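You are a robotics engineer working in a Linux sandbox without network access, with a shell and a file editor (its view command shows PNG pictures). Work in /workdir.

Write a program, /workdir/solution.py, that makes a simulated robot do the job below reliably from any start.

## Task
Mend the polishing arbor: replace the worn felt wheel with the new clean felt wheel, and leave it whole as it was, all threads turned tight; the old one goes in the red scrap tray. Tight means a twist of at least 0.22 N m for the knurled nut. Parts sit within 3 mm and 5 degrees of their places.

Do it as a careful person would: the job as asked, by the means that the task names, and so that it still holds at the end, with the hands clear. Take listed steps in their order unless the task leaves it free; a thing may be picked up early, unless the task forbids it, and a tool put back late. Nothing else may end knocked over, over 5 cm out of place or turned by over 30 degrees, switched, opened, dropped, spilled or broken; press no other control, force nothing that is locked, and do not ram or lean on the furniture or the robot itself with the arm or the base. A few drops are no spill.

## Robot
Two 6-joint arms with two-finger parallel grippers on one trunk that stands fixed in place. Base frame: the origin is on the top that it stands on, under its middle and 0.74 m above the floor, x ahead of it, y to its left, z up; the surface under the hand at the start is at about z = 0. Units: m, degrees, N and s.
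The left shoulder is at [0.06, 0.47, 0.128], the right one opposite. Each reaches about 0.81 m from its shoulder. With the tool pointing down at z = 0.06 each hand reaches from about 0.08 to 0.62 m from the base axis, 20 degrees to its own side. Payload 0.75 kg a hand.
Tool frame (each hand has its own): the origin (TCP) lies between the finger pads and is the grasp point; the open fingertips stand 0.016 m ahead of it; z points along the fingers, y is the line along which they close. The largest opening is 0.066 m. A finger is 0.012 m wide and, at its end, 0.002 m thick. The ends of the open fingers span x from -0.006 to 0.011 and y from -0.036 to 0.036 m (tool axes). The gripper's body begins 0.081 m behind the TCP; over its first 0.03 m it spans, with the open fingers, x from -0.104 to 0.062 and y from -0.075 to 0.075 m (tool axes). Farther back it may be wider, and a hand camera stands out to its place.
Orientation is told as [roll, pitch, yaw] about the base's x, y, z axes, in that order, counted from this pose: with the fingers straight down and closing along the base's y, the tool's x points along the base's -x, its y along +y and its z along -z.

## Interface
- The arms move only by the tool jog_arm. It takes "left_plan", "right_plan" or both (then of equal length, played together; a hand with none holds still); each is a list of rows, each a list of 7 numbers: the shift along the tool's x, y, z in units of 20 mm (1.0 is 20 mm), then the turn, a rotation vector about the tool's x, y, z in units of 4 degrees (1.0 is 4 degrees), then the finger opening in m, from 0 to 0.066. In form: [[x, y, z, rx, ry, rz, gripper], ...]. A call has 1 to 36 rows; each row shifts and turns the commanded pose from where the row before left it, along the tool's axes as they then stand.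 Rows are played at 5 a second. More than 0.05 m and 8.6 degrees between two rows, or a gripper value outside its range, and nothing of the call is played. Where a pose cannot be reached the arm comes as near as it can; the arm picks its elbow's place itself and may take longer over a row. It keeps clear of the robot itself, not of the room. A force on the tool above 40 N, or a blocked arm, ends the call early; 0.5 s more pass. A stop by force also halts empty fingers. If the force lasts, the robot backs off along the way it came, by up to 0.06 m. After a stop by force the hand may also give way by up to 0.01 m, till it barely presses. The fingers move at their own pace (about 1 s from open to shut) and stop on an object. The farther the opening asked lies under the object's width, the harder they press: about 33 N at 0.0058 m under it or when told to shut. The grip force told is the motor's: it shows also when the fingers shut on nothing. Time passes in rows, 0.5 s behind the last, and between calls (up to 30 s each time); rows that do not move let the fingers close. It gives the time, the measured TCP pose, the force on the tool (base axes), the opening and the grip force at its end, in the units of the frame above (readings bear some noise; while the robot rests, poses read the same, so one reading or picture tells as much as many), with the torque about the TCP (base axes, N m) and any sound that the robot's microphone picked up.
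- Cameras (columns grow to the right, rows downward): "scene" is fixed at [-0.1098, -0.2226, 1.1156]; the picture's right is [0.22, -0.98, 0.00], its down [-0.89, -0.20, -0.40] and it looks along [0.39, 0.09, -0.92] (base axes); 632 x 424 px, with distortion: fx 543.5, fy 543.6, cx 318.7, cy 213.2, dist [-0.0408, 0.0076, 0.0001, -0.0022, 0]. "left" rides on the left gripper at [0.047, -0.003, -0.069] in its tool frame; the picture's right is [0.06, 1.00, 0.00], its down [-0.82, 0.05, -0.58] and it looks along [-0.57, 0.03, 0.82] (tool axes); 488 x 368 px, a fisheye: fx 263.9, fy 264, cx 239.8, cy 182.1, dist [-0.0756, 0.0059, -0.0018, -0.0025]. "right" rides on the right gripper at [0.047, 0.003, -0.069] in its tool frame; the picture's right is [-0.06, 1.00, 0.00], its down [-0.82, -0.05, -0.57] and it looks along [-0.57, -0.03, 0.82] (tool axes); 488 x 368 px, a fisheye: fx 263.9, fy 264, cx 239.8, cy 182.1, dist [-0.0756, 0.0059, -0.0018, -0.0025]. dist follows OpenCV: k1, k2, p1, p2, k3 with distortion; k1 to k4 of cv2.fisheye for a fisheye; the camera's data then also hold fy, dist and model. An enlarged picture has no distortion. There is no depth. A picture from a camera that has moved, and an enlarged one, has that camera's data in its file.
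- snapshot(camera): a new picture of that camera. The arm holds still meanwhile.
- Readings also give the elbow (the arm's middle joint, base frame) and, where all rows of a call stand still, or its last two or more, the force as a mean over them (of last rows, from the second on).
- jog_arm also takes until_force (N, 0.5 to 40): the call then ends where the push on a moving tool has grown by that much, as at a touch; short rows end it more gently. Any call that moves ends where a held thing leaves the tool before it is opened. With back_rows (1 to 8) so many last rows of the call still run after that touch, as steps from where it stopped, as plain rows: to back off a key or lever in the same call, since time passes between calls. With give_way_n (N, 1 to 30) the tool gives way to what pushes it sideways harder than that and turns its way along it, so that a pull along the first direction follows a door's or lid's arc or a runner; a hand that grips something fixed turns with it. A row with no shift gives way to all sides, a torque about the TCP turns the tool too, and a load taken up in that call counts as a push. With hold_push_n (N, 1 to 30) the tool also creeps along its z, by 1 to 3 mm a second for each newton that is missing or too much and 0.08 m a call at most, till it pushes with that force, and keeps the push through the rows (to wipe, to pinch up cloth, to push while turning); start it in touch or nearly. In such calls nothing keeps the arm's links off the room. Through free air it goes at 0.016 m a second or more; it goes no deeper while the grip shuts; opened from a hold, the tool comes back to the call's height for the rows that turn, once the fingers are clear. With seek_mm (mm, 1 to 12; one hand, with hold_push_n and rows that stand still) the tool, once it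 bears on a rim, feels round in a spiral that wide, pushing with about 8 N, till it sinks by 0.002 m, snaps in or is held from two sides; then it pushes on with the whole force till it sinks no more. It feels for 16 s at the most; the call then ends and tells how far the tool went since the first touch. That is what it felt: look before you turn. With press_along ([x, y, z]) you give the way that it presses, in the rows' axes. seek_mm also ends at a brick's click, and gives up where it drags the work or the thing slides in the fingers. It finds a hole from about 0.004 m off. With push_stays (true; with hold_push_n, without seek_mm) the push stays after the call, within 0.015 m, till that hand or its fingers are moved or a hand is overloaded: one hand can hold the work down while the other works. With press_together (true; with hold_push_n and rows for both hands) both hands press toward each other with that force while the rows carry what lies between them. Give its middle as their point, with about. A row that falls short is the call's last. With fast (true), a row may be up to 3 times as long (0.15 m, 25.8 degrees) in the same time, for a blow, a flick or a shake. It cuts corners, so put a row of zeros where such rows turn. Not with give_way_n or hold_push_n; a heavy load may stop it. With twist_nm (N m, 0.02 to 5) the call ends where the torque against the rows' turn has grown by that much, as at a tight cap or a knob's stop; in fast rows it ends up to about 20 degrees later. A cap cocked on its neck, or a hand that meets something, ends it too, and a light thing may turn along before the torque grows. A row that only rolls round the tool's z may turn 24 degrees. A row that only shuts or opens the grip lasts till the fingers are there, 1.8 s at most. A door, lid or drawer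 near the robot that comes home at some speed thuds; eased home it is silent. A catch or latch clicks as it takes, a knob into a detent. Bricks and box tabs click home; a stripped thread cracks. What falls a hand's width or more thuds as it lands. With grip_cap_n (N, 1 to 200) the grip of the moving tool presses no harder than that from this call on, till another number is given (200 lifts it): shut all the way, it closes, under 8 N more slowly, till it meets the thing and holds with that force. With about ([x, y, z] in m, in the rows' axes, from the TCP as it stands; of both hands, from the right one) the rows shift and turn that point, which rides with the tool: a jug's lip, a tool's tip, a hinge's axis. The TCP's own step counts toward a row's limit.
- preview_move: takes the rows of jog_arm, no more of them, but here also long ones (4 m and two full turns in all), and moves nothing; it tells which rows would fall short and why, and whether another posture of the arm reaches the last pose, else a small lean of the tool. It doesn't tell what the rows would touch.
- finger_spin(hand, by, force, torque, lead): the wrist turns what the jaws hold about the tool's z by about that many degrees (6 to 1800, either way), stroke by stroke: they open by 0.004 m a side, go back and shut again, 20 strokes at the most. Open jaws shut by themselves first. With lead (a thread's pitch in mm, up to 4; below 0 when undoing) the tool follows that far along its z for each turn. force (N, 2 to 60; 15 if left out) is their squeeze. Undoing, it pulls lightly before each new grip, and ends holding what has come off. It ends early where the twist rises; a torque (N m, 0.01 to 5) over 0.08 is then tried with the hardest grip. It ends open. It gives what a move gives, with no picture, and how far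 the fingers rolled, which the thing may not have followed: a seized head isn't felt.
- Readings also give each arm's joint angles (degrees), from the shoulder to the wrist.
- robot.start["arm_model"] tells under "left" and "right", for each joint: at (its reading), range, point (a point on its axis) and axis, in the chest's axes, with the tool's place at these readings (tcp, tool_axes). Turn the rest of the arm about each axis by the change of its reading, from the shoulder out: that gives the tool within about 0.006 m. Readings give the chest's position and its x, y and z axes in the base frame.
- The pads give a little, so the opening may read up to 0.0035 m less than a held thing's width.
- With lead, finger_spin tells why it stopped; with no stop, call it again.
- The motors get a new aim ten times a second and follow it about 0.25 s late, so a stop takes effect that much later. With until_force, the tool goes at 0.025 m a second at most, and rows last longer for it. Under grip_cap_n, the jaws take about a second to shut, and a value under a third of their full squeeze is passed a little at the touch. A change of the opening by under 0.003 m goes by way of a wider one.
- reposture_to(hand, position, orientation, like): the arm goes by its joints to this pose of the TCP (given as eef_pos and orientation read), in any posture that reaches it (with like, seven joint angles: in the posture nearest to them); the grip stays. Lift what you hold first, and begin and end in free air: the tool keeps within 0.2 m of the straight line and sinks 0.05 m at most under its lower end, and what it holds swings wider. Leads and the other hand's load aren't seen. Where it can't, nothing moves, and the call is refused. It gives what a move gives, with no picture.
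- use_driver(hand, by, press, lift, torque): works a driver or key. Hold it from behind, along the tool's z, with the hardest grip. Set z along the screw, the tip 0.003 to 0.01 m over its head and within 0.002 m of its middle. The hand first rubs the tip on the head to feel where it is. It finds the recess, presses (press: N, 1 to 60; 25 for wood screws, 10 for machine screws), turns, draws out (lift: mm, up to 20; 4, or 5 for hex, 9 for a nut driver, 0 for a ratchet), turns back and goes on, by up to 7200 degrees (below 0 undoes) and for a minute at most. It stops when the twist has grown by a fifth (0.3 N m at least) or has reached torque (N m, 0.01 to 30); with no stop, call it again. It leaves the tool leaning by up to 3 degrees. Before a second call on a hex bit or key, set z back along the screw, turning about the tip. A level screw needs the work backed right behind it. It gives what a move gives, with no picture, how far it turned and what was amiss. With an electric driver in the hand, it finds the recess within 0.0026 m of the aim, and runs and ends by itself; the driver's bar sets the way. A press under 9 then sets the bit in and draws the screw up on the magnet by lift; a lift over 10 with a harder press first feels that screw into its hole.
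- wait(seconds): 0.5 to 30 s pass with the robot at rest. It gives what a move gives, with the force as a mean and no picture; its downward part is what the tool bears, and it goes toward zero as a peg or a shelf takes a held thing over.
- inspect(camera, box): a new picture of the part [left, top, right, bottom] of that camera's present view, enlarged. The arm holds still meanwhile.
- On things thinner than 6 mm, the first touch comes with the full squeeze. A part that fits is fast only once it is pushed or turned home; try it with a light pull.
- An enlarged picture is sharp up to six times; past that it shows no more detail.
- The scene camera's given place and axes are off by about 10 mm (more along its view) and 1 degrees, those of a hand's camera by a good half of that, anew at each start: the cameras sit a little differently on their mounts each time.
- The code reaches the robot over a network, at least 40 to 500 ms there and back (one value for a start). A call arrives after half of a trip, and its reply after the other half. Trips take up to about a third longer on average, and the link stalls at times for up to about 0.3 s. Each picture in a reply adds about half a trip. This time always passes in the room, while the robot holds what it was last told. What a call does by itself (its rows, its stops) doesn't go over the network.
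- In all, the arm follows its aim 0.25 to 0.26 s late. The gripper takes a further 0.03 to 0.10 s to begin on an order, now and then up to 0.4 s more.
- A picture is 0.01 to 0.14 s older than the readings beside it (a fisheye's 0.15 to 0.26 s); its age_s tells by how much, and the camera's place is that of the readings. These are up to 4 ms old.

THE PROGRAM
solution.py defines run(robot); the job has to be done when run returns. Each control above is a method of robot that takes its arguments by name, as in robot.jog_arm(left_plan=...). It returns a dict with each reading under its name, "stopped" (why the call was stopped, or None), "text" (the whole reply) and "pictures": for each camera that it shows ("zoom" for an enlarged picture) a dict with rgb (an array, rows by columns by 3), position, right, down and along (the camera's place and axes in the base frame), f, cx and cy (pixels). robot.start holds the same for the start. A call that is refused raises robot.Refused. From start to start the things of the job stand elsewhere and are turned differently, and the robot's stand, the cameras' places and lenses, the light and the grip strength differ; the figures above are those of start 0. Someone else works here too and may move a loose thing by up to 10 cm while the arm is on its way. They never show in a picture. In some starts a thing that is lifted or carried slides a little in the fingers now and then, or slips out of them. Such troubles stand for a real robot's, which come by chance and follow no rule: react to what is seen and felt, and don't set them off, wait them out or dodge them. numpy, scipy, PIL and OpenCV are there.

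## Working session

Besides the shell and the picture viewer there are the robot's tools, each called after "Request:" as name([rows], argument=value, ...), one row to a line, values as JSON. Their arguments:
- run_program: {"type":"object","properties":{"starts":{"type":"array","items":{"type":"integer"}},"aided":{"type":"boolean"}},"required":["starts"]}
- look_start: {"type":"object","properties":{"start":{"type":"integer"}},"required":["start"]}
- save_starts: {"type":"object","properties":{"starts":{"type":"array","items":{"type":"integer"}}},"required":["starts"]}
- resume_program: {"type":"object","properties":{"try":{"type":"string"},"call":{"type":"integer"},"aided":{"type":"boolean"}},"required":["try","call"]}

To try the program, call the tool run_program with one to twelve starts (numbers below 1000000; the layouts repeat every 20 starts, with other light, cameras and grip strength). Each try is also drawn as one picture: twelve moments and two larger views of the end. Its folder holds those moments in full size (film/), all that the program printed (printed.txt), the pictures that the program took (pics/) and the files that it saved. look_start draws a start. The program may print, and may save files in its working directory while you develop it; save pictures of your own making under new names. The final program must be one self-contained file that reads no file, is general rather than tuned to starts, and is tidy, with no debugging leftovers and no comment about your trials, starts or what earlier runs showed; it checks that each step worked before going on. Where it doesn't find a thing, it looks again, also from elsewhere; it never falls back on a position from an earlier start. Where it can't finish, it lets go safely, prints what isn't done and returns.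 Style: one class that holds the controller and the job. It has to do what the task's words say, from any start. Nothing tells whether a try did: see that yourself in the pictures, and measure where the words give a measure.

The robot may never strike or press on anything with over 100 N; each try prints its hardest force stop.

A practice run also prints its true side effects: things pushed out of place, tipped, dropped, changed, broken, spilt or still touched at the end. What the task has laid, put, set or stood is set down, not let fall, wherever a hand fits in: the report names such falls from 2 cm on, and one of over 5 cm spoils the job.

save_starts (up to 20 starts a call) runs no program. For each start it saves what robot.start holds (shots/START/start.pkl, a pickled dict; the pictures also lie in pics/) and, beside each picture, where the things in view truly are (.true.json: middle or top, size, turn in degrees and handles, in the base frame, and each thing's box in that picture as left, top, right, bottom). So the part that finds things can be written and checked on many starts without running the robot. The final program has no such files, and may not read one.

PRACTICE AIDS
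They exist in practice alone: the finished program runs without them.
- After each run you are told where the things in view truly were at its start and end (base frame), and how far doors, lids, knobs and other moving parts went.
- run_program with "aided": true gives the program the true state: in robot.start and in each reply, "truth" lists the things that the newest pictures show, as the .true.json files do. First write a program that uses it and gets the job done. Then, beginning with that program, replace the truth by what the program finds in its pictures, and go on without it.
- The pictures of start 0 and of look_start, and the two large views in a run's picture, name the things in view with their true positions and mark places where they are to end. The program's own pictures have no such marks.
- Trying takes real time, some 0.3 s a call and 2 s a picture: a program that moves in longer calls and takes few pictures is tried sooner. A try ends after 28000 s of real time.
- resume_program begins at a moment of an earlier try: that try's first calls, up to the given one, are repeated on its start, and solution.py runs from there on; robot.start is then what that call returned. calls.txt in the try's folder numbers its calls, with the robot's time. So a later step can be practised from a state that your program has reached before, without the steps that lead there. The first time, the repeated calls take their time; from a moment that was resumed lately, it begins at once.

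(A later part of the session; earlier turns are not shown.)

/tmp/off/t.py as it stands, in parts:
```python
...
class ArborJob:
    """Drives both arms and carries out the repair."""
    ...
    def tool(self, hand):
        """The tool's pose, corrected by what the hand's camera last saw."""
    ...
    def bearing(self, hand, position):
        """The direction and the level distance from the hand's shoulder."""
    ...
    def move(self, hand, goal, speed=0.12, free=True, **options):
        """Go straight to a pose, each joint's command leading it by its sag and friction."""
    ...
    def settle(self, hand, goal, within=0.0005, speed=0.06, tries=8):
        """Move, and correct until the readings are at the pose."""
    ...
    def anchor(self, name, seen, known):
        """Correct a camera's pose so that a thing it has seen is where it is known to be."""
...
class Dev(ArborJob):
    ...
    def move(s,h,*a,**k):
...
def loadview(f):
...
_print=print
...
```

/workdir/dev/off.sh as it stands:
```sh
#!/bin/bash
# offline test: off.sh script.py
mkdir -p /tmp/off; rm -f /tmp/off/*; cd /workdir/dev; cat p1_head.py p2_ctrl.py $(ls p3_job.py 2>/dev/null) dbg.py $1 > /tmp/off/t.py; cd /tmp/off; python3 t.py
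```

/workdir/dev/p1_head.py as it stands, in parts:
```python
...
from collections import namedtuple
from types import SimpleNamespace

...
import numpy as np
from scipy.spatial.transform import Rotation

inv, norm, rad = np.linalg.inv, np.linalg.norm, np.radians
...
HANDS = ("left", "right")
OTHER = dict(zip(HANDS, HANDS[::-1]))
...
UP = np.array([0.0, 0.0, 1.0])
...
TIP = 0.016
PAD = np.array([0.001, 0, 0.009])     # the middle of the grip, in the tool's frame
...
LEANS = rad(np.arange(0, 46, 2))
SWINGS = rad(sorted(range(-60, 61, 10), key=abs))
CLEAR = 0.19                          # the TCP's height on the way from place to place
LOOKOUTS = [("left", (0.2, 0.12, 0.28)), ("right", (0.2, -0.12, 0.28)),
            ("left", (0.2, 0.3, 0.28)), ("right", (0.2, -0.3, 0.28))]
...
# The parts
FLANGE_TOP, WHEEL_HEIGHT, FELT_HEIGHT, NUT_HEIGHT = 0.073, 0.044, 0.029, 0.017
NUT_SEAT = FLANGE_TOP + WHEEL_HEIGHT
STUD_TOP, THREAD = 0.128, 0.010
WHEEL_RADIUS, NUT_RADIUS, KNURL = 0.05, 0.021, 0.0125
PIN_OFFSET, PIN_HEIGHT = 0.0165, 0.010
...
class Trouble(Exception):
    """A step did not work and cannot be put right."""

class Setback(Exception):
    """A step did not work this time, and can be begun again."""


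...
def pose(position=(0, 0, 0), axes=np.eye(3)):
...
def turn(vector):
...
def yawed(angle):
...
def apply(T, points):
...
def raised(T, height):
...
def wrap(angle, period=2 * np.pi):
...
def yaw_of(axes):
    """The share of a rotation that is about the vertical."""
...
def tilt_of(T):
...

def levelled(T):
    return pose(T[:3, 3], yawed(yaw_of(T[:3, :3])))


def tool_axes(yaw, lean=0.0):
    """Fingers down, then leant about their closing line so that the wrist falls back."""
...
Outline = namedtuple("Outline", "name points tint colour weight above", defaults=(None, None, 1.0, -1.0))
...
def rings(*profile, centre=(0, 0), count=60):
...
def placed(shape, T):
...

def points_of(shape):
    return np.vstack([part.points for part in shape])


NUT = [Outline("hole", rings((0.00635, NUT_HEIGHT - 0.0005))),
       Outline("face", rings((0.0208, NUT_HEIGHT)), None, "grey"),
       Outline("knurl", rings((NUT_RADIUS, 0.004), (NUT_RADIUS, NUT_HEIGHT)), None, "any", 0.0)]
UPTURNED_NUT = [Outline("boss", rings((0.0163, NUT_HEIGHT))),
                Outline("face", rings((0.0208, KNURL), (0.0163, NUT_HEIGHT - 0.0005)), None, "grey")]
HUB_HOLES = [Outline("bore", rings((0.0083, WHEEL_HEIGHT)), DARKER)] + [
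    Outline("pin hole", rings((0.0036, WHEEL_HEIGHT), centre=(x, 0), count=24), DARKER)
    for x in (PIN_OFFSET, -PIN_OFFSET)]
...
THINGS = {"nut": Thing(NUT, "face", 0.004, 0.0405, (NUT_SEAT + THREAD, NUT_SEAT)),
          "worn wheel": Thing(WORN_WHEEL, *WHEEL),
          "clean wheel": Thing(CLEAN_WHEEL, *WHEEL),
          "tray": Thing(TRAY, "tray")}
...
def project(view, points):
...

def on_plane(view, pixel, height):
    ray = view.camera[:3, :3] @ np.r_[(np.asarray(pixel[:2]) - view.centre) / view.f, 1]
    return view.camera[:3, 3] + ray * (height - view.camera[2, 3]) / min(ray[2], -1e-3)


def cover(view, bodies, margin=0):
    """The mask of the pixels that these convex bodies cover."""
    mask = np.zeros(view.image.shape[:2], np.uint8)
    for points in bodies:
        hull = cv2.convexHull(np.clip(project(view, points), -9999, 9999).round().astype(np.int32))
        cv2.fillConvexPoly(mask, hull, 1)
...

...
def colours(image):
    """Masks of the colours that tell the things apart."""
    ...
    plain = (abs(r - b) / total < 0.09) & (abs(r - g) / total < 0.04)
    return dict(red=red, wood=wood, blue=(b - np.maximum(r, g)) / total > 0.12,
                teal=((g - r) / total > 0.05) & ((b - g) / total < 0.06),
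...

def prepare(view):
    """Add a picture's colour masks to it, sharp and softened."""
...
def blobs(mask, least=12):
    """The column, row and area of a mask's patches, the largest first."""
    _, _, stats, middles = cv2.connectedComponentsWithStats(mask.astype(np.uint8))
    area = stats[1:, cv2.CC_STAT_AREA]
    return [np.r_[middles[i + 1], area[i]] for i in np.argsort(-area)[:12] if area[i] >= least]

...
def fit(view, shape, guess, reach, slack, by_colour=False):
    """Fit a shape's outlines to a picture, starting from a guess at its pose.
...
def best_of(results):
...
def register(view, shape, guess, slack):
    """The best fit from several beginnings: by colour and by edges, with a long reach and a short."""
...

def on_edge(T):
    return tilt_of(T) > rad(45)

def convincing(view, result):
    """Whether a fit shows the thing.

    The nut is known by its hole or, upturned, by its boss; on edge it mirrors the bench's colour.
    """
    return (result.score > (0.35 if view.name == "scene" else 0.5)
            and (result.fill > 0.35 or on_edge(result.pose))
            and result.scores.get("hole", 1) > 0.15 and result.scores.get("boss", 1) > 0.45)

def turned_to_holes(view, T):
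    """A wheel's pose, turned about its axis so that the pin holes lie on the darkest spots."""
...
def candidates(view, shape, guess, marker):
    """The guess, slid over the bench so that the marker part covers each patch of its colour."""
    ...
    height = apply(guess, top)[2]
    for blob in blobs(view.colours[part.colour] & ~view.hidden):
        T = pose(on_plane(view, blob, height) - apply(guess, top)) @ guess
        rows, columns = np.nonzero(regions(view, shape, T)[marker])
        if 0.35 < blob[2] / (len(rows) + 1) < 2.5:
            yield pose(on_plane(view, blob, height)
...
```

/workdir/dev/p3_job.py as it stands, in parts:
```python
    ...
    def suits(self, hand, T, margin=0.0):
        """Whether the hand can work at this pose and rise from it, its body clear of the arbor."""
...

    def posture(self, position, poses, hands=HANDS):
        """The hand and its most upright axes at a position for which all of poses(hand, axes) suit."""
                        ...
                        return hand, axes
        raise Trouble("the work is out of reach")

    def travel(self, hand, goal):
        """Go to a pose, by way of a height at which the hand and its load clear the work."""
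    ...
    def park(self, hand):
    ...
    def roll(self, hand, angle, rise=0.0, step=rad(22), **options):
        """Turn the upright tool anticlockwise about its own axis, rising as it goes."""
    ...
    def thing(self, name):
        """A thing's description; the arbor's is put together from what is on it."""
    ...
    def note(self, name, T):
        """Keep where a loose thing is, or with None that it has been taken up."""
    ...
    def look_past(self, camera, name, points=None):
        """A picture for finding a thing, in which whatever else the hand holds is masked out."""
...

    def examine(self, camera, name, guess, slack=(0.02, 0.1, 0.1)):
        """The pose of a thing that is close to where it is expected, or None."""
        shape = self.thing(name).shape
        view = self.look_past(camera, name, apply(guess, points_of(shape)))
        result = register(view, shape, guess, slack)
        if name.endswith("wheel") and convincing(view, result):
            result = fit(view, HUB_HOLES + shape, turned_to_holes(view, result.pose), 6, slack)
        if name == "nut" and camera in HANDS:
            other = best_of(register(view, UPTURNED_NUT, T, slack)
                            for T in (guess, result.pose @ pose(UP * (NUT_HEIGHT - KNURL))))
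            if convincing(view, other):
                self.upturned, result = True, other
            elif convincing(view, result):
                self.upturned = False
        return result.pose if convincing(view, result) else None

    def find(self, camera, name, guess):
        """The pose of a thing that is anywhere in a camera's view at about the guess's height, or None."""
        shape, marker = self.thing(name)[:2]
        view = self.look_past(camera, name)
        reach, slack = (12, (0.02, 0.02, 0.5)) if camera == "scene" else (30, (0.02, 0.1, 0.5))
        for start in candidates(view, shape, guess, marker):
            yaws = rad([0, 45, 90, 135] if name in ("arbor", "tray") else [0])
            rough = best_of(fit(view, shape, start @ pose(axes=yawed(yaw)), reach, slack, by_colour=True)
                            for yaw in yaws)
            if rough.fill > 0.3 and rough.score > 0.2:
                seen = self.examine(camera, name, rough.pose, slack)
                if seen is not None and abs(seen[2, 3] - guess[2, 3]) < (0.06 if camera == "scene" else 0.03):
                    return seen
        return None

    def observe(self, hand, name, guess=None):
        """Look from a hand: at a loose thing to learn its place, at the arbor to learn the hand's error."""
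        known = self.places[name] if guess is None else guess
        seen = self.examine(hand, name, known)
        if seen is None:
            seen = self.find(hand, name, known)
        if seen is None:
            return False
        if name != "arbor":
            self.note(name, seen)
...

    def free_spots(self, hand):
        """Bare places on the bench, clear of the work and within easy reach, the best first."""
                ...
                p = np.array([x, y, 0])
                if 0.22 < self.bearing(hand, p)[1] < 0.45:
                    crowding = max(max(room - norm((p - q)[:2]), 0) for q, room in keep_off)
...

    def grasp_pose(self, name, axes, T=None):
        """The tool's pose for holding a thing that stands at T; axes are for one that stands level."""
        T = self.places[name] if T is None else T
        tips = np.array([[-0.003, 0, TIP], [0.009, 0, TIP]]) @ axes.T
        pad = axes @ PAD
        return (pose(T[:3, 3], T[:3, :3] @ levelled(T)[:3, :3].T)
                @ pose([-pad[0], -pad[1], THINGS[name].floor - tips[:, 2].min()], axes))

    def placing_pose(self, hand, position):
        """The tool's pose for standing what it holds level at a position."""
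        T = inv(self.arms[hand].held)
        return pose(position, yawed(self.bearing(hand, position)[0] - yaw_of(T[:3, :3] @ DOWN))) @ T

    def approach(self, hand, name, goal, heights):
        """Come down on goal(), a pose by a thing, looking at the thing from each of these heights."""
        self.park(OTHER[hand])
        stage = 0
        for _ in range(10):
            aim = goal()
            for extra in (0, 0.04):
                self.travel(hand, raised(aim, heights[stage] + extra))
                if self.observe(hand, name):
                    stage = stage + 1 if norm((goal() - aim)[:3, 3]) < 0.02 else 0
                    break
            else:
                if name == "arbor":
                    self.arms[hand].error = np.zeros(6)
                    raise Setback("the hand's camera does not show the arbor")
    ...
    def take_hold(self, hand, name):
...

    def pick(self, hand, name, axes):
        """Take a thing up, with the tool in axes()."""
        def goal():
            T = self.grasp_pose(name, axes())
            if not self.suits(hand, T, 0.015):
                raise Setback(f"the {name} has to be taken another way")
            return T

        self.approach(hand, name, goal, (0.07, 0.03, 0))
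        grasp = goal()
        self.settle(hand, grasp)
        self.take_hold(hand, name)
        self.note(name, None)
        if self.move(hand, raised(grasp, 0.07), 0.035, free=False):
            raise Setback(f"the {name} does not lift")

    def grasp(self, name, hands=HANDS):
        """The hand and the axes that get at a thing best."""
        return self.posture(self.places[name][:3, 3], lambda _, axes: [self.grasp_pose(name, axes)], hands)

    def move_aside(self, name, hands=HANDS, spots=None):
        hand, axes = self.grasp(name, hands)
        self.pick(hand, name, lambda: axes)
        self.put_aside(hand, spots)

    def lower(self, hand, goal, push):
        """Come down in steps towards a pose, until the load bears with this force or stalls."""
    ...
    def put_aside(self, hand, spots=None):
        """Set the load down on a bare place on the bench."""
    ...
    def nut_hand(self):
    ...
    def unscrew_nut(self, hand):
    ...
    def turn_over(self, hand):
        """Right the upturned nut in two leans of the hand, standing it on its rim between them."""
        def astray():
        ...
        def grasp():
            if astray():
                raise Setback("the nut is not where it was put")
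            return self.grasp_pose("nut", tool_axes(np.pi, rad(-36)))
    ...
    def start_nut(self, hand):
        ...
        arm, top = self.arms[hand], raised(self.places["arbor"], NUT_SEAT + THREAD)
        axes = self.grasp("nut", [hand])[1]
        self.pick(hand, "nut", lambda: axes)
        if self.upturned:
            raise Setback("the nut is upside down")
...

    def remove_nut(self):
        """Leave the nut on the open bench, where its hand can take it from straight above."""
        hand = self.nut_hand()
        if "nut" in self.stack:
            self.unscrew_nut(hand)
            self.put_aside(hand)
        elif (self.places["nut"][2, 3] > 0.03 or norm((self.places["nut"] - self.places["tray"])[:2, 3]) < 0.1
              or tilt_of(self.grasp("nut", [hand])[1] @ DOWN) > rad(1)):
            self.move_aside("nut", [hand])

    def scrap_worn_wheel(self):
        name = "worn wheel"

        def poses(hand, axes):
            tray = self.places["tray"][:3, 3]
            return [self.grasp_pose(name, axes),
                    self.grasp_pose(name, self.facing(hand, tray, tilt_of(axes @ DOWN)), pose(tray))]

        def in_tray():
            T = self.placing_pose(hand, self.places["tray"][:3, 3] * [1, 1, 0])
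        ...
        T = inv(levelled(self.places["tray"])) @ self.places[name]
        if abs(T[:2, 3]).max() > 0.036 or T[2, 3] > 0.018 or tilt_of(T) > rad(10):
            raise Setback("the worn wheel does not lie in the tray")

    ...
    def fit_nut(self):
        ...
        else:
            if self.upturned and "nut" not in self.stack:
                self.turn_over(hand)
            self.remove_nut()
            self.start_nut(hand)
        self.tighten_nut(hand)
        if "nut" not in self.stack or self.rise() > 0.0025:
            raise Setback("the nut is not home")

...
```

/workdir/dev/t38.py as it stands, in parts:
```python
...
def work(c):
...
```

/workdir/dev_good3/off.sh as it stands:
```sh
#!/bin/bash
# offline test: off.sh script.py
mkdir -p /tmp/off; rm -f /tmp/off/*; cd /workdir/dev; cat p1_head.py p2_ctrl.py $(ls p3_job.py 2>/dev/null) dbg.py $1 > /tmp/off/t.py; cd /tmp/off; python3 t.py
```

```bash
cd /workdir && python3 - <<'EOF'
p='dev/p1_head.py'; s=open(p).read()
s=s.replace("SWINGS = rad(sorted(range(-60, 61, 10), key=abs))","SWINGS = rad(sorted(range(-90, 91, 10), key=abs))\nROOM = 0.014                          # what a finger needs beside it")
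old=s[s.index('def on_edge('):s.index('def turned_to_holes')]
s=s.replace(old,'''def convincing(view, result):
    """Whether a fit shows the thing.  The nut is known by its hole or, upturned, by its boss."""
    return (result.score > (0.35 if view.name == "scene" else 0.5) and result.fill > 0.35
            and result.scores.get("hole", 1) > 0.15 and result.scores.get("boss", 1) > 0.45)


''')
s=s.replace('''def levelled(T):''','''def askew(T):
    return tilt_of(T) > rad(10)


def levelled(T):''')
s=s.replace('''NUT_HEIGHT)), None, "any", 0.0)]
UPTURNED_NUT''','''NUT_HEIGHT)), None, "any", 0.0),
       Outline("foot", rings((0.0163, 0)), weight=0.0)]
UPTURNED_NUT''')
old=s[s.index('    return dict(red=red, wood=wood'):s.index('def prepare(')]
s=s.replace(old,'''    blue = (b - np.maximum(r, g)) / total > 0.12
    teal = ((g - r) / total > 0.05) & ((b - g) / total < 0.06)
    return dict(red=red, wood=wood, blue=blue, teal=teal, unpainted=~(red | blue | teal),
                pale=plain & (b > 85), dark=plain & (b <= 85), grey=plain, any=total > 0)


''')
old=s[s.index('def on_plane('):s.index('def cover(')]
s=s.replace(old,'''def on_plane(view, pixels, height):
    """The points at this height that show at these pixels."""
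    rays = np.insert((np.asarray(pixels) - view.centre) / view.f, 2, 1, axis=-1) @ view.camera[:3, :3].T
    return view.camera[:3, 3] + rays * (height - view.camera[2, 3]) / np.minimum(rays[..., 2:], -1e-3)


''')
s=s.replace('''    """The column, row and area of a mask's patches, the largest first."""''','''    """The middle and the area of each of a mask's patches, the largest first."""''')
s=s.replace("return [np.r_[middles[i + 1], area[i]] for i","return [(middles[i + 1], area[i]) for i")
s=s.replace("for blob in blobs(view.colours[part.colour] & ~view.hidden):","for blob, area in blobs(view.colours[part.colour] & ~view.hidden):").replace("blob[2] / (len(rows) + 1)","area / (len(rows) + 1)")
s=s.rstrip('\n')+'''


def edge_field(view, blur):
    """A picture's edges as complex numbers: up to 1 in size, at twice the angle of the normal."""
    across, down = (cv2.Sobel(view.image, cv2.CV_32F, *order, scale=1 / 8) for order in ((1, 0), (0, 1)))
    field = ((across + 1j * down) ** 2).sum(axis=2)
    field *= ~view.hidden / (abs(field) + 12)
    return gaussian_filter(field, blur), gaussian_filter(abs(field), blur)


def nut_likeness(view, field, middles, axes, profile):
    """How well the nut's face, hole and far rim lie on edges, with its face at each of these middles."""
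    spokes = rings((1, 0), count=20) @ axes.T
    points = middles[:, None] + rings(*profile, count=20) @ axes.T
    pixels = (project(view, points.reshape(-1, 3)) @ [1, 1j]).reshape(-1, 3, 20)
    along = np.roll(pixels, 1, axis=2) - np.roll(pixels, -1, axis=2)
    edges = field[np.clip(pixels.imag + 0.5, 0, field.shape[0] - 1).astype(int),
                  np.clip(pixels.real + 0.5, 0, field.shape[1] - 1).astype(int)]
    hits = -(edges * along.conj() / along).real
    hits[:, 2] *= 2 * ((view.camera[:3, 3] - middles) @ spokes.T > 0)
    return hits.mean(axis=2) @ [1, 0.6, 0.8] + 0.6 * hits.mean(axis=2).min(axis=1)


def stray_nuts(view, zones, count=3):
    """The likeliest poses of a nut that may lie at any tilt, found by its edges alone.

    A zone holds a centre for the nut's face, a level radius about it, and the tilts to try there.
    """
    field, (bent, edgy) = edge_field(view, 0.8)[0], edge_field(view, 3)
    bare = gaussian_filter(view.colours["unpainted"] * 1.0, 7) > 0.7
    seeds = 2 * np.argwhere(((edgy - abs(bent) > 0.1) & bare)[::2, ::2])[:, ::-1]
    profiles = [[(radius, 0), (HOLE_RADIUS, 0), (NUT_RADIUS, -depth)]
                for radius, depth in ((NUT_RADIUS, KNURL), (BOSS_RADIUS, NUT_HEIGHT))]
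    found = []
    for centre, radius, tilts in zones:
        middles = on_plane(view, seeds, centre[2])
        middles = middles[norm(middles - centre, axis=1) < radius]
        sights = view.camera[:3, 3] - middles
        for tilt in tilts:
            for heading in np.linspace(0, 2 * np.pi, 1 + tilt // 3, endpoint=False):
                axes = yawed(heading) @ turn([0, rad(tilt), 0])
                facing = middles[sights @ axes[:, 2] > 0.25 * norm(sights, axis=1)]
                for profile in profiles if len(facing) else []:
                    likeness = nut_likeness(view, field, facing, axes, profile)
                    found += [(likeness[i], facing[i], axes) for i in np.argsort(-likeness)[:3]]
    found.sort(key=lambda guess: -guess[0])
    while found and count:
        _, middle, axes = found[0]
        yield pose(middle, axes) @ pose(-NUT_HEIGHT * UP)
        apart = norm(project(view, [guess[1] for guess in found]) - project(view, [middle]), axis=1)
        found, count = [guess for guess, gap in zip(found, apart) if gap > 12], count - 1

'''
s=s.replace("from scipy.spatial.transform import Rotation","from scipy.ndimage import gaussian_filter\nfrom scipy.spatial.transform import Rotation")
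s=s.replace("WHEEL_RADIUS, NUT_RADIUS, KNURL = 0.05, 0.021, 0.0125","WHEEL_RADIUS, NUT_RADIUS, BOSS_RADIUS, HOLE_RADIUS = 0.05, 0.0208, 0.0163, 0.00635")
s=s.replace("FLANGE_TOP, WHEEL_HEIGHT, FELT_HEIGHT, NUT_HEIGHT = 0.073, 0.044, 0.029, 0.017","FLANGE_TOP, WHEEL_HEIGHT, FELT_HEIGHT, NUT_HEIGHT, KNURL = 0.073, 0.044, 0.029, 0.017, 0.0125")
old=s[s.index('NUT = [Outline("hole"'):s.index('HUB_HOLES =')]
s=s.replace(old,'''NUT = [Outline("hole", rings((HOLE_RADIUS, NUT_HEIGHT - 0.0005))),
       Outline("face", rings((NUT_RADIUS, NUT_HEIGHT)), None, "grey"),
       Outline("knurl", rings((0.021, 0.004), (0.021, NUT_HEIGHT)), None, "any", 0.0),
       Outline("foot", rings((BOSS_RADIUS, 0)), weight=0.0)]
UPTURNED_NUT = [Outline("boss", rings((BOSS_RADIUS, NUT_HEIGHT))),
                Outline("face", rings((NUT_RADIUS, KNURL), (BOSS_RADIUS, NUT_HEIGHT - 0.0005)), None, "grey")]
''')
s=s.replace('''def points_of(shape):''','''def mirroring(shape):
    """A steel thing's shape when it is askew, and takes on the colour of what it mirrors."""
    return [part._replace(colour="unpainted") if part.colour == "grey" else part for part in shape]


def points_of(shape):''')
open(p,'w').write(s)

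p='dev/p3_job.py'; s=open(p).read()
old=s[s.index('    def posture('):s.index('    def travel(')]
s=s.replace(old,'''    def room(self, name, T):
        """How far the open fingers at this pose keep from the other things that stand up to them."""
        tips, gaps = apply(T, [[0.002, y, TIP] for y in (-0.038, 0.038)]), [ROOM]
        for other in self.places.keys() - {name} if name not in self.stack else []:
            for part in placed(self.thing(other).shape, self.places[other]):
                if part.points[:, 2].max() > tips[:, 2].min() - 0.002:
                    hull = cv2.convexHull(part.points[:, :2].astype(np.float32))
                    depths = [cv2.pointPolygonTest(hull, tip[:2], True) for tip in tips]
                    gaps += [abs(depth) if other == "tray" else -depth for depth in depths]
        return min(gaps)

    def posture(self, position, poses, hands=HANDS, merit=lambda axes: ROOM):
        """The hand and its most upright axes at a position for which all of poses(hand, axes) suit.

        Of these it takes the first whose merit reaches ROOM, or else the one that comes nearest.
        """
        options, hands = [], sorted(hands, key=lambda hand: self.bearing(hand, position)[1])
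        for lean, swing, hand in product(LEANS, SWINGS, hands):
            axes = yawed(swing) @ self.facing(hand, position, lean)
            if all(self.suits(hand, T) for T in poses(hand, axes)):
                options.append((merit(axes), hand, axes))
                if options[-1][0] >= ROOM:
                    break
        if not options:
            raise Trouble("the work is out of reach")
        return max(options, key=lambda option: option[0])[1:]

''')
old=s[s.index('    def examine('):s.index('    def free_spots(')]
s=s.replace(old,'''    def examine(self, camera, name, guess, slack=(0.02, 0.1, 0.1)):
        """The pose of a thing that is close to where it is expected, or None."""
        shape, underside = self.thing(name).shape, UPTURNED_NUT
        if name == "nut" and askew(guess):
            shape, underside, slack = mirroring(shape), mirroring(underside), (0.02, 0.3, 0.1)
        view = self.look_past(camera, name, apply(guess, points_of(shape)))
        result = register(view, shape, guess, slack)
        if name.endswith("wheel") and convincing(view, result):
            result = fit(view, HUB_HOLES + shape, turned_to_holes(view, result.pose), 6, slack)
        if name == "nut" and camera in HANDS:
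            other = best_of(register(view, underside, T, slack)
                            for T in (guess, result.pose @ pose(UP * (NUT_HEIGHT - KNURL))))
            if convincing(view, other):
                self.upturned, result = True, other
            elif convincing(view, result):
                self.upturned = False
        return result.pose if convincing(view, result) else None

    def nut_zones(self):
        """Where a dropped nut can be: flat or on its rim on the bench, or at any tilt by another thing."""
        zones = [(np.array([-0.1, 0, 0.02]), 0.53, (0, 90))]
        for name in self.places.keys() - {"nut"}:
            radius = norm(points_of(self.thing(name).shape)[:, :2], axis=1).max() + NUT_RADIUS
            zones += [(self.places[name][:3, 3] + height * UP, radius, (0, 15, 30, 45, 65, 90))
                      for height in (0.025, 0.05)]
        return zones

    def find(self, camera, name, guesses):
        """The pose of a thing that is anywhere in a camera's view at about a guess's height, or None."""
        shape, marker = self.thing(name)[:2]
        view = self.look_past(camera, name)
        reach, slack = (12, (0.02, 0.02, 0.5)) if camera == "scene" else (30, (0.02, 0.1, 0.5))
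        yaws = rad([0, 45, 90, 135] if name in ("arbor", "tray") else [0])

        def leads():
            for guess in guesses:
                for start in candidates(view, shape, guess, marker):
                    rough = best_of(fit(view, shape, start @ pose(axes=yawed(yaw)), reach, slack, True)
                                    for yaw in yaws)
                    if rough.fill > 0.3 and rough.score > 0.2:
                        yield rough.pose, guess[2, 3]
            if name == "nut" and camera in HANDS:
                yield from ((T, T[2, 3]) for T in stray_nuts(view, self.nut_zones()))

        for T, height in leads():
            seen = self.examine(camera, name, T, slack)
            if seen is not None and abs(seen[2, 3] - height) < (0.06 if camera == "scene" else 0.03):
                return seen
        return None

    def observe(self, hand, name, guesses=None):
        """Look from a hand: at a loose thing to learn its place, at the arbor to learn the hand's error."""
        guesses = guesses or [self.places[name]]
        for guess in guesses:
            seen = self.examine(hand, name, guess)
            if seen is not None:
                break
        else:
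            seen = self.find(hand, name, guesses)
        if seen is None:
            return False
        if name == "arbor":
            known = self.places[name]
            reversed_ = abs(yaw_of(seen[:3, :3] @ known[:3, :3].T)) > np.pi / 2
            self.anchor(hand, seen @ pose(axes=yawed(np.pi * reversed_)), known)
        else:
            self.note(name, seen)
        return True

    def search(self, name):
        """Find a thing anywhere on the bench: with the scene camera, or else with the hands' own."""
        for hand in HANDS:
            self.park(hand)
        if name in self.stack and self.examine("scene", name, self.places[name]) is not None:
            return
        for camera, lookout in [("scene", None)] + LOOKOUTS + [("scene", None)]:
            if lookout:
                self.travel(camera, pose(lookout, tool_axes(0)))
            seen = self.find(camera, name, [np.eye(4)])
            eye = self.eye(camera)[:3, 3]
            if lookout:
                self.park(camera)
            if seen is not None:
                foot = eye + (seen[:3, 3] - eye) * eye[2] / (eye[2] - seen[2, 3])
                self.places[name] = pose(foot, levelled(seen)[:3, :3])
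                if name != "arbor":
                    self.note(name, seen if lookout else self.places[name])
                elif camera == "scene":
                    self.anchor(camera, seen, self.places[name])
                return
        raise Trouble(f"the {name} is nowhere to be seen")

    def locate(self, hand):
        """See where the thing is that the fingers have just let go of, or lost."""
        name, arbor, here = self.arms[hand].load, self.places["arbor"], self.tool(hand)
        guesses = [self.places[name]] if name in self.places else []
        if norm((here - arbor)[:2, 3]) < 0.1:
            guesses += [raised(arbor, height) for height in THINGS[name].perches]
        guesses.append(pose(here[:3, 3] * [1, 1, 0]))
        if not self.observe(hand, name, guesses):
            self.move(hand, raised(here, 0.04))
            if not self.observe(hand, name, guesses):
                self.search(name)
        self.arms[hand].load = None

''')
s=s.replace('''                if 0.22 < self.bearing(hand, p)[1] < 0.45:''','''                if 0.22 + 0.2 * np.sin(self.placing_lean(hand)) < self.bearing(hand, p)[1] < 0.45:''')
old=s[s.index('    def grasp_pose('):s.index('    def approach(')]
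s=s.replace(old,'''    def grasp_pose(self, name, axes, T=None):
        """The tool's pose for holding a thing that stands at T; axes are for one that stands level."""
        T = self.places[name] if T is None else T
        if name == "nut" and askew(T):  # it is taken about its middle, and stays askew in the fingers
            T = pose(apply(T, UP * NUT_HEIGHT / 2) - 0.012 * UP)
        tips = np.array([[-0.003, 0, TIP], [0.009, 0, TIP]]) @ axes.T
        pad = axes @ PAD
        return (pose(T[:3, 3], T[:3, :3] @ levelled(T)[:3, :3].T)
                @ pose([-pad[0], -pad[1], THINGS[name].floor - tips[:, 2].min()], axes))

    def grasp_merit(self, name, axes):
        """The fingers' room at a grasp, less a penalty if they would not close across the thing."""
        T = self.grasp_pose(name, axes)
        return self.room(name, T) - 0.1 * max(abs(T[:3, 1] @ self.places[name][:3, 2]) - 0.1, 0)

    def placing_lean(self, hand):
        """The lean, within what the hand can do, at which its load lies flattest."""
        x, _, z = self.arms[hand].held[:3, 2]
        return np.clip(wrap(np.arctan2(-x, -z) - rad(15), np.pi) + rad(15), rad(-15), LEANS[-1])

    def placing_pose(self, hand, position):
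        """The tool's pose for standing its load at a position."""
        arm, axes = self.arms[hand], self.facing(hand, position, self.placing_lean(hand))
        points = apply(arm.held, points_of(THINGS[arm.load].shape)) @ axes.T
        return pose(position - np.r_[points[:, :2].mean(axis=0), points[:, 2].min()], axes)

''')
old=s[s.index('    def pick('):s.index('    def lower(')]
s=s.replace(old,'''    def pick(self, hand, name, axes):
        """Take a thing up, with the tool in axes()."""
        merit = self.grasp_merit(name, axes())

        def goal():
            T = self.grasp_pose(name, axes())
            if not self.suits(hand, T, 0.015) or self.grasp_merit(name, axes()) < merit - 0.008:
                raise Setback(f"the {name} has to be taken another way")
            return T

        self.approach(hand, name, goal, (0.07, 0.03, 0))
        grasp = goal()
        self.settle(hand, grasp)
        self.take_hold(hand, name)
        self.note(name, None)
        if self.move(hand, raised(grasp, 0.07), 0.035, free=False):
            raise Setback(f"the {name} does not lift")

    def move_aside(self, name, hands=HANDS, spots=None):
        """Take a thing in the way that gets at it best, and set it down in the open."""
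        hand, axes = self.posture(self.places[name][:3, 3], lambda _, axes: [self.grasp_pose(name, axes)],
                                  hands, lambda axes: self.grasp_merit(name, axes))
        self.pick(hand, name, lambda: axes)
        self.put_aside(hand, spots)

''')
s=s.replace('''        axes = self.grasp("nut", [hand])[1]
        self.pick(hand, "nut", lambda: axes)
''','''        self.pick(hand, "nut", lambda: self.facing(hand, self.places["nut"][:3, 3]))
''')
old=s[s.index('    def remove_nut('):s.index('    def scrap_worn_wheel(')]
s=s.replace(old,'''    def remove_nut(self):
        """Leave the nut flat on the open bench, where its hand can take it from straight above."""
        hand = self.nut_hand()
        if "nut" in self.stack:
            self.unscrew_nut(hand)
            self.put_aside(hand)
        for _ in range(4):
            T = self.places["nut"]
            above = self.grasp_pose("nut", self.facing(hand, T[:3, 3]))
            if (T[2, 3] < 0.007 and not askew(T) and norm((T - self.places["tray"])[:2, 3]) > 0.1
                    and self.suits(hand, above) and self.room("nut", above) >= ROOM):
                return
            try:
                self.move_aside("nut", [hand])
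            except OutOfReach:
                self.move_aside("nut", [OTHER[hand]])
        raise Setback("the nut does not lie in the open")

''')
s=s.replace('raise Trouble("the work is out of reach")','raise OutOfReach("the work is out of reach")')
s=s.replace('''            if self.upturned and "nut" not in self.stack:
                self.turn_over(hand)
            self.remove_nut()
''','''            self.remove_nut()
            if self.upturned:
                self.turn_over(hand)
                self.remove_nut()
''')
s=s.replace("tilt_of(T) > rad(10):\n            raise Setback(\"the worn wheel does not lie","askew(T):\n            raise Setback(\"the worn wheel does not lie")
s=s.replace('''            if astray():
                raise Setback("the nut is not where it was put")''','''            if astray() or askew(self.places["nut"]):
                raise Setback("the nut does not lie as it was put")''')
open(p,'w').write(s)
p='dev/p1_head.py'; s=open(p).read()
s=s.replace("from types import SimpleNamespace","from itertools import product\nfrom types import SimpleNamespace")
s=s.replace('''class Setback(Exception):''','''class OutOfReach(Trouble):
    """A hand cannot get at the work."""


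class Setback(Exception):''')
open(p,'w').write(s)
EOF
cat > dev/t45.py <<'EOF'
import time
D='/workdir/runs/'
X=(1,0,0); F=np.array([-0.6,-0.8,0])*0.5+UP*0.866
CASES=[('031_start124',n,(-0.006,0.2,0.021),X) for n in (293,297,301,305,309)]+[('031_start124',n,(0.066,0.141,0.021),X) for n in (375,379,383,387,391)]+\
 [('030_start124',n,(-0.012,0.2,0.021),X) for n in (292,300)]+[('027_start130',n,(-0.018,-0.211,0.021),X) for n in (299,309)]+\
 [('038_start205',n,(0.178,-0.062,0.117),F) for n in (108,121,137,142,178)]+[('038_start125',305,(0.11,-0.214,0.009),UP)]
import glob
for run,n,true,ax in CASES:
    s=ArborJob.__new__(ArborJob); s.__dict__.update(pickle.load(open(sorted(glob.glob(f'{D}{run}/state_[re]*.pkl'))[-1] if run[:3]!='038' else glob.glob(f'{D}{run}/state_recover{102 if "205" in run else 299}.pkl')[0],'rb')))
    v=loadview(f'{D}{run}/v{n:03d}.pkl'); t=time.time(); out=list(stray_nuts(v,s.nut_zones())); t=time.time()-t
    _print(run[:3],n,'t %.1f'%t,' | '.join('d %3.0f tilt %2.0f err %2.0f'%(norm(apply(T,UP*.009)-true)*1e3,np.degrees(tilt_of(T)),np.degrees(np.arccos(min(1,abs(T[:3,2]@ax))))) for T in out))
# placing lean check
s.arms['left'].load='nut'
for lean in (0,20,40):
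    s.arms['left'].held=inv(pose((0,0,.02),tool_axes(0.3,rad(lean)))); _print(lean,np.degrees(s.placing_lean('left')),(s.placing_pose('left',np.array([.1,.2,0]))@s.arms['left'].held)[:3,2:].T)
EOF
dev/off.sh t45.py
```

```text
031 293 t 1.7 d 364 tilt  0 err 90 | d   8 tilt 90 err  0 | d 378 tilt 90 err 70
031 297 t 1.8 d 331 tilt 90 err 70 | d 447 tilt 90 err 70 | d 462 tilt  0 err 90
031 301 t 1.1 d  26 tilt  0 err 90 | d 523 tilt 90 err 52 | d 176 tilt 90 err 58
031 305 t 2.5 d 405 tilt  0 err 90 | d 428 tilt 15 err 83 | d 467 tilt 30 err 71
031 309 t 1.6 d  10 tilt 90 err  6 | d  21 tilt  0 err 90 | d 306 tilt  0 err 90
031 375 t 1.4 d 366 tilt 90 err 70 | d   6 tilt 90 err  0 | d 282 tilt 90 err 70
031 379 t 1.4 d 343 tilt 90 err 70 | d 494 tilt 90 err 70 | d 477 tilt  0 err 90
031 383 t 1.8 d 283 tilt 45 err 60 | d 532 tilt 90 err 64 | d  21 tilt  0 err 90
031 387 t 3.2 d 304 tilt 30 err 71 | d 355 tilt  0 err 90 | d 378 tilt 45 err 49
031 391 t 2.3 d   7 tilt 90 err  6 | d 231 tilt 15 err 75 | d 328 tilt  0 err 90
030 292 t 1.8 d   1 tilt 90 err  0 | d 361 tilt 90 err 70 | d 364 tilt 90 err 70
030 300 t 1.8 d   3 tilt 90 err  0 | d 489 tilt 90 err 70 | d 316 tilt 90 err 70
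027 299 t 2.0 d   2 tilt 90 err  0 | d 305 tilt 90 err 81 | d 296 tilt 90 err 58
027 309 t 2.2 d 464 tilt 90 err 81 | d 477 tilt 90 err 87 | d 338 tilt 90 err 58
038 108 t 14.4 d   4 tilt 45 err 16 | d 545 tilt 90 err 66 | d 672 tilt 90 err 70
038 121 t 13.9 d  26 tilt 30 err  2 | d 754 tilt 90 err 61 | d 252 tilt 65 err 50
038 137 t 11.0 d 279 tilt 90 err 60 | d  28 tilt 45 err 16 | d 133 tilt 90 err 75
038 142 t 12.3 d   2 tilt 30 err  2 | d 255 tilt 90 err 70 | d 258 tilt 90 err 70
038 178 t 12.8 d   2 tilt 30 err  2 | d 254 tilt 90 err 70 | d 263 tilt 90 err 70
038 305 t 7.5 d   4 tilt  0 err  0 | d  47 tilt 90 err 90 | d  78 tilt 90 err 90
0 3.1805546814635168e-15 [[-0.   0.   1. ]
 [ 0.1  0.2  0. ]]
20 19.999999999999993 [[ 0.  -0.   1. ]
 [ 0.1  0.2  0. ]]
40 39.99999999999999 [[0.  0.  1. ]
 [0.1 0.2 0. ]]
```

```bash
cd /workdir; ls; ls dev dev_good3; wc -l dev/p*.py dev/dbg.py; cat dev/mk.sh dev/final.sh dev/off.sh
```

```text
__pycache__
dev
dev_good1
dev_good2
dev_good3
dev_old1
good_v1.py
mos.py
pics
runs
shots
solution.py
start0
dev:
X1.pkl
ba.pkl
ba.py
col.py
dbg.py
e1.py
e10.py
e11.py
e12.py
e13.py
e14.py
e2.py
e3.py
e4.py
e5.py
e6.py
e7.py
e8.py
e9.py
final.sh
flip.py
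flipcases.pkl
he.py
lib0.py
mk.sh
nutcases.pkl
off.sh
p1_head.py
p2_ctrl.py
p3_job.py
t1.py
t2.py
t20.py
t21.py
t30.py
t31.py
t32.pkl
t32.py
t33.pkl
t33.py
t34.py
t35.py
t36.py
t37.py
t38.py
t39.py
t40.py
t41.py
t42.py
t43.py
t44.py
t45.py
vis0.py

dev_good3:
X1.pkl
ba.pkl
ba.py
col.py
dbg.py
e1.py
e10.py
e11.py
e12.py
e13.py
e14.py
e2.py
e3.py
e4.py
e5.py
e6.py
e7.py
e8.py
e9.py
final.sh
flip.py
flipcases.pkl
he.py
lib0.py
mk.sh
nutcases.pkl
off.sh
p1_head.py
p2_ctrl.py
p3_job.py
t1.py
t2.py
t20.py
t21.py
t30.py
t31.py
t32.pkl
t32.py
t33.pkl
t33.py
t34.py
t35.py
t36.py
t37.py
t38.py
t39.py
t40.py
t41.py
t42.py
vis0.py
  461 dev/p1_head.py
  227 dev/p2_ctrl.py
  649 dev/p3_job.py
   93 dev/dbg.py
 1430 total
#!/bin/bash
cd /workdir/dev; cat p1_head.py p2_ctrl.py $(ls p3_job.py 2>/dev/null) dbg.py $1 > ../solution.py; python3 -m py_compile ../solution.py
#!/bin/bash
cd /workdir/dev; (cat p1_head.py p2_ctrl.py p3_job.py; printf 'def run(robot):\n    ArborJob(robot).run()\n') > ../solution.py; python3 -m py_compile ../solution.py
#!/bin/bash
# offline test: off.sh script.py
mkdir -p /tmp/off; rm -f /tmp/off/*; cd /workdir/dev; cat p1_head.py p2_ctrl.py $(ls p3_job.py 2>/dev/null) dbg.py $1 > /tmp/off/t.py; cd /tmp/off; python3 t.py
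```

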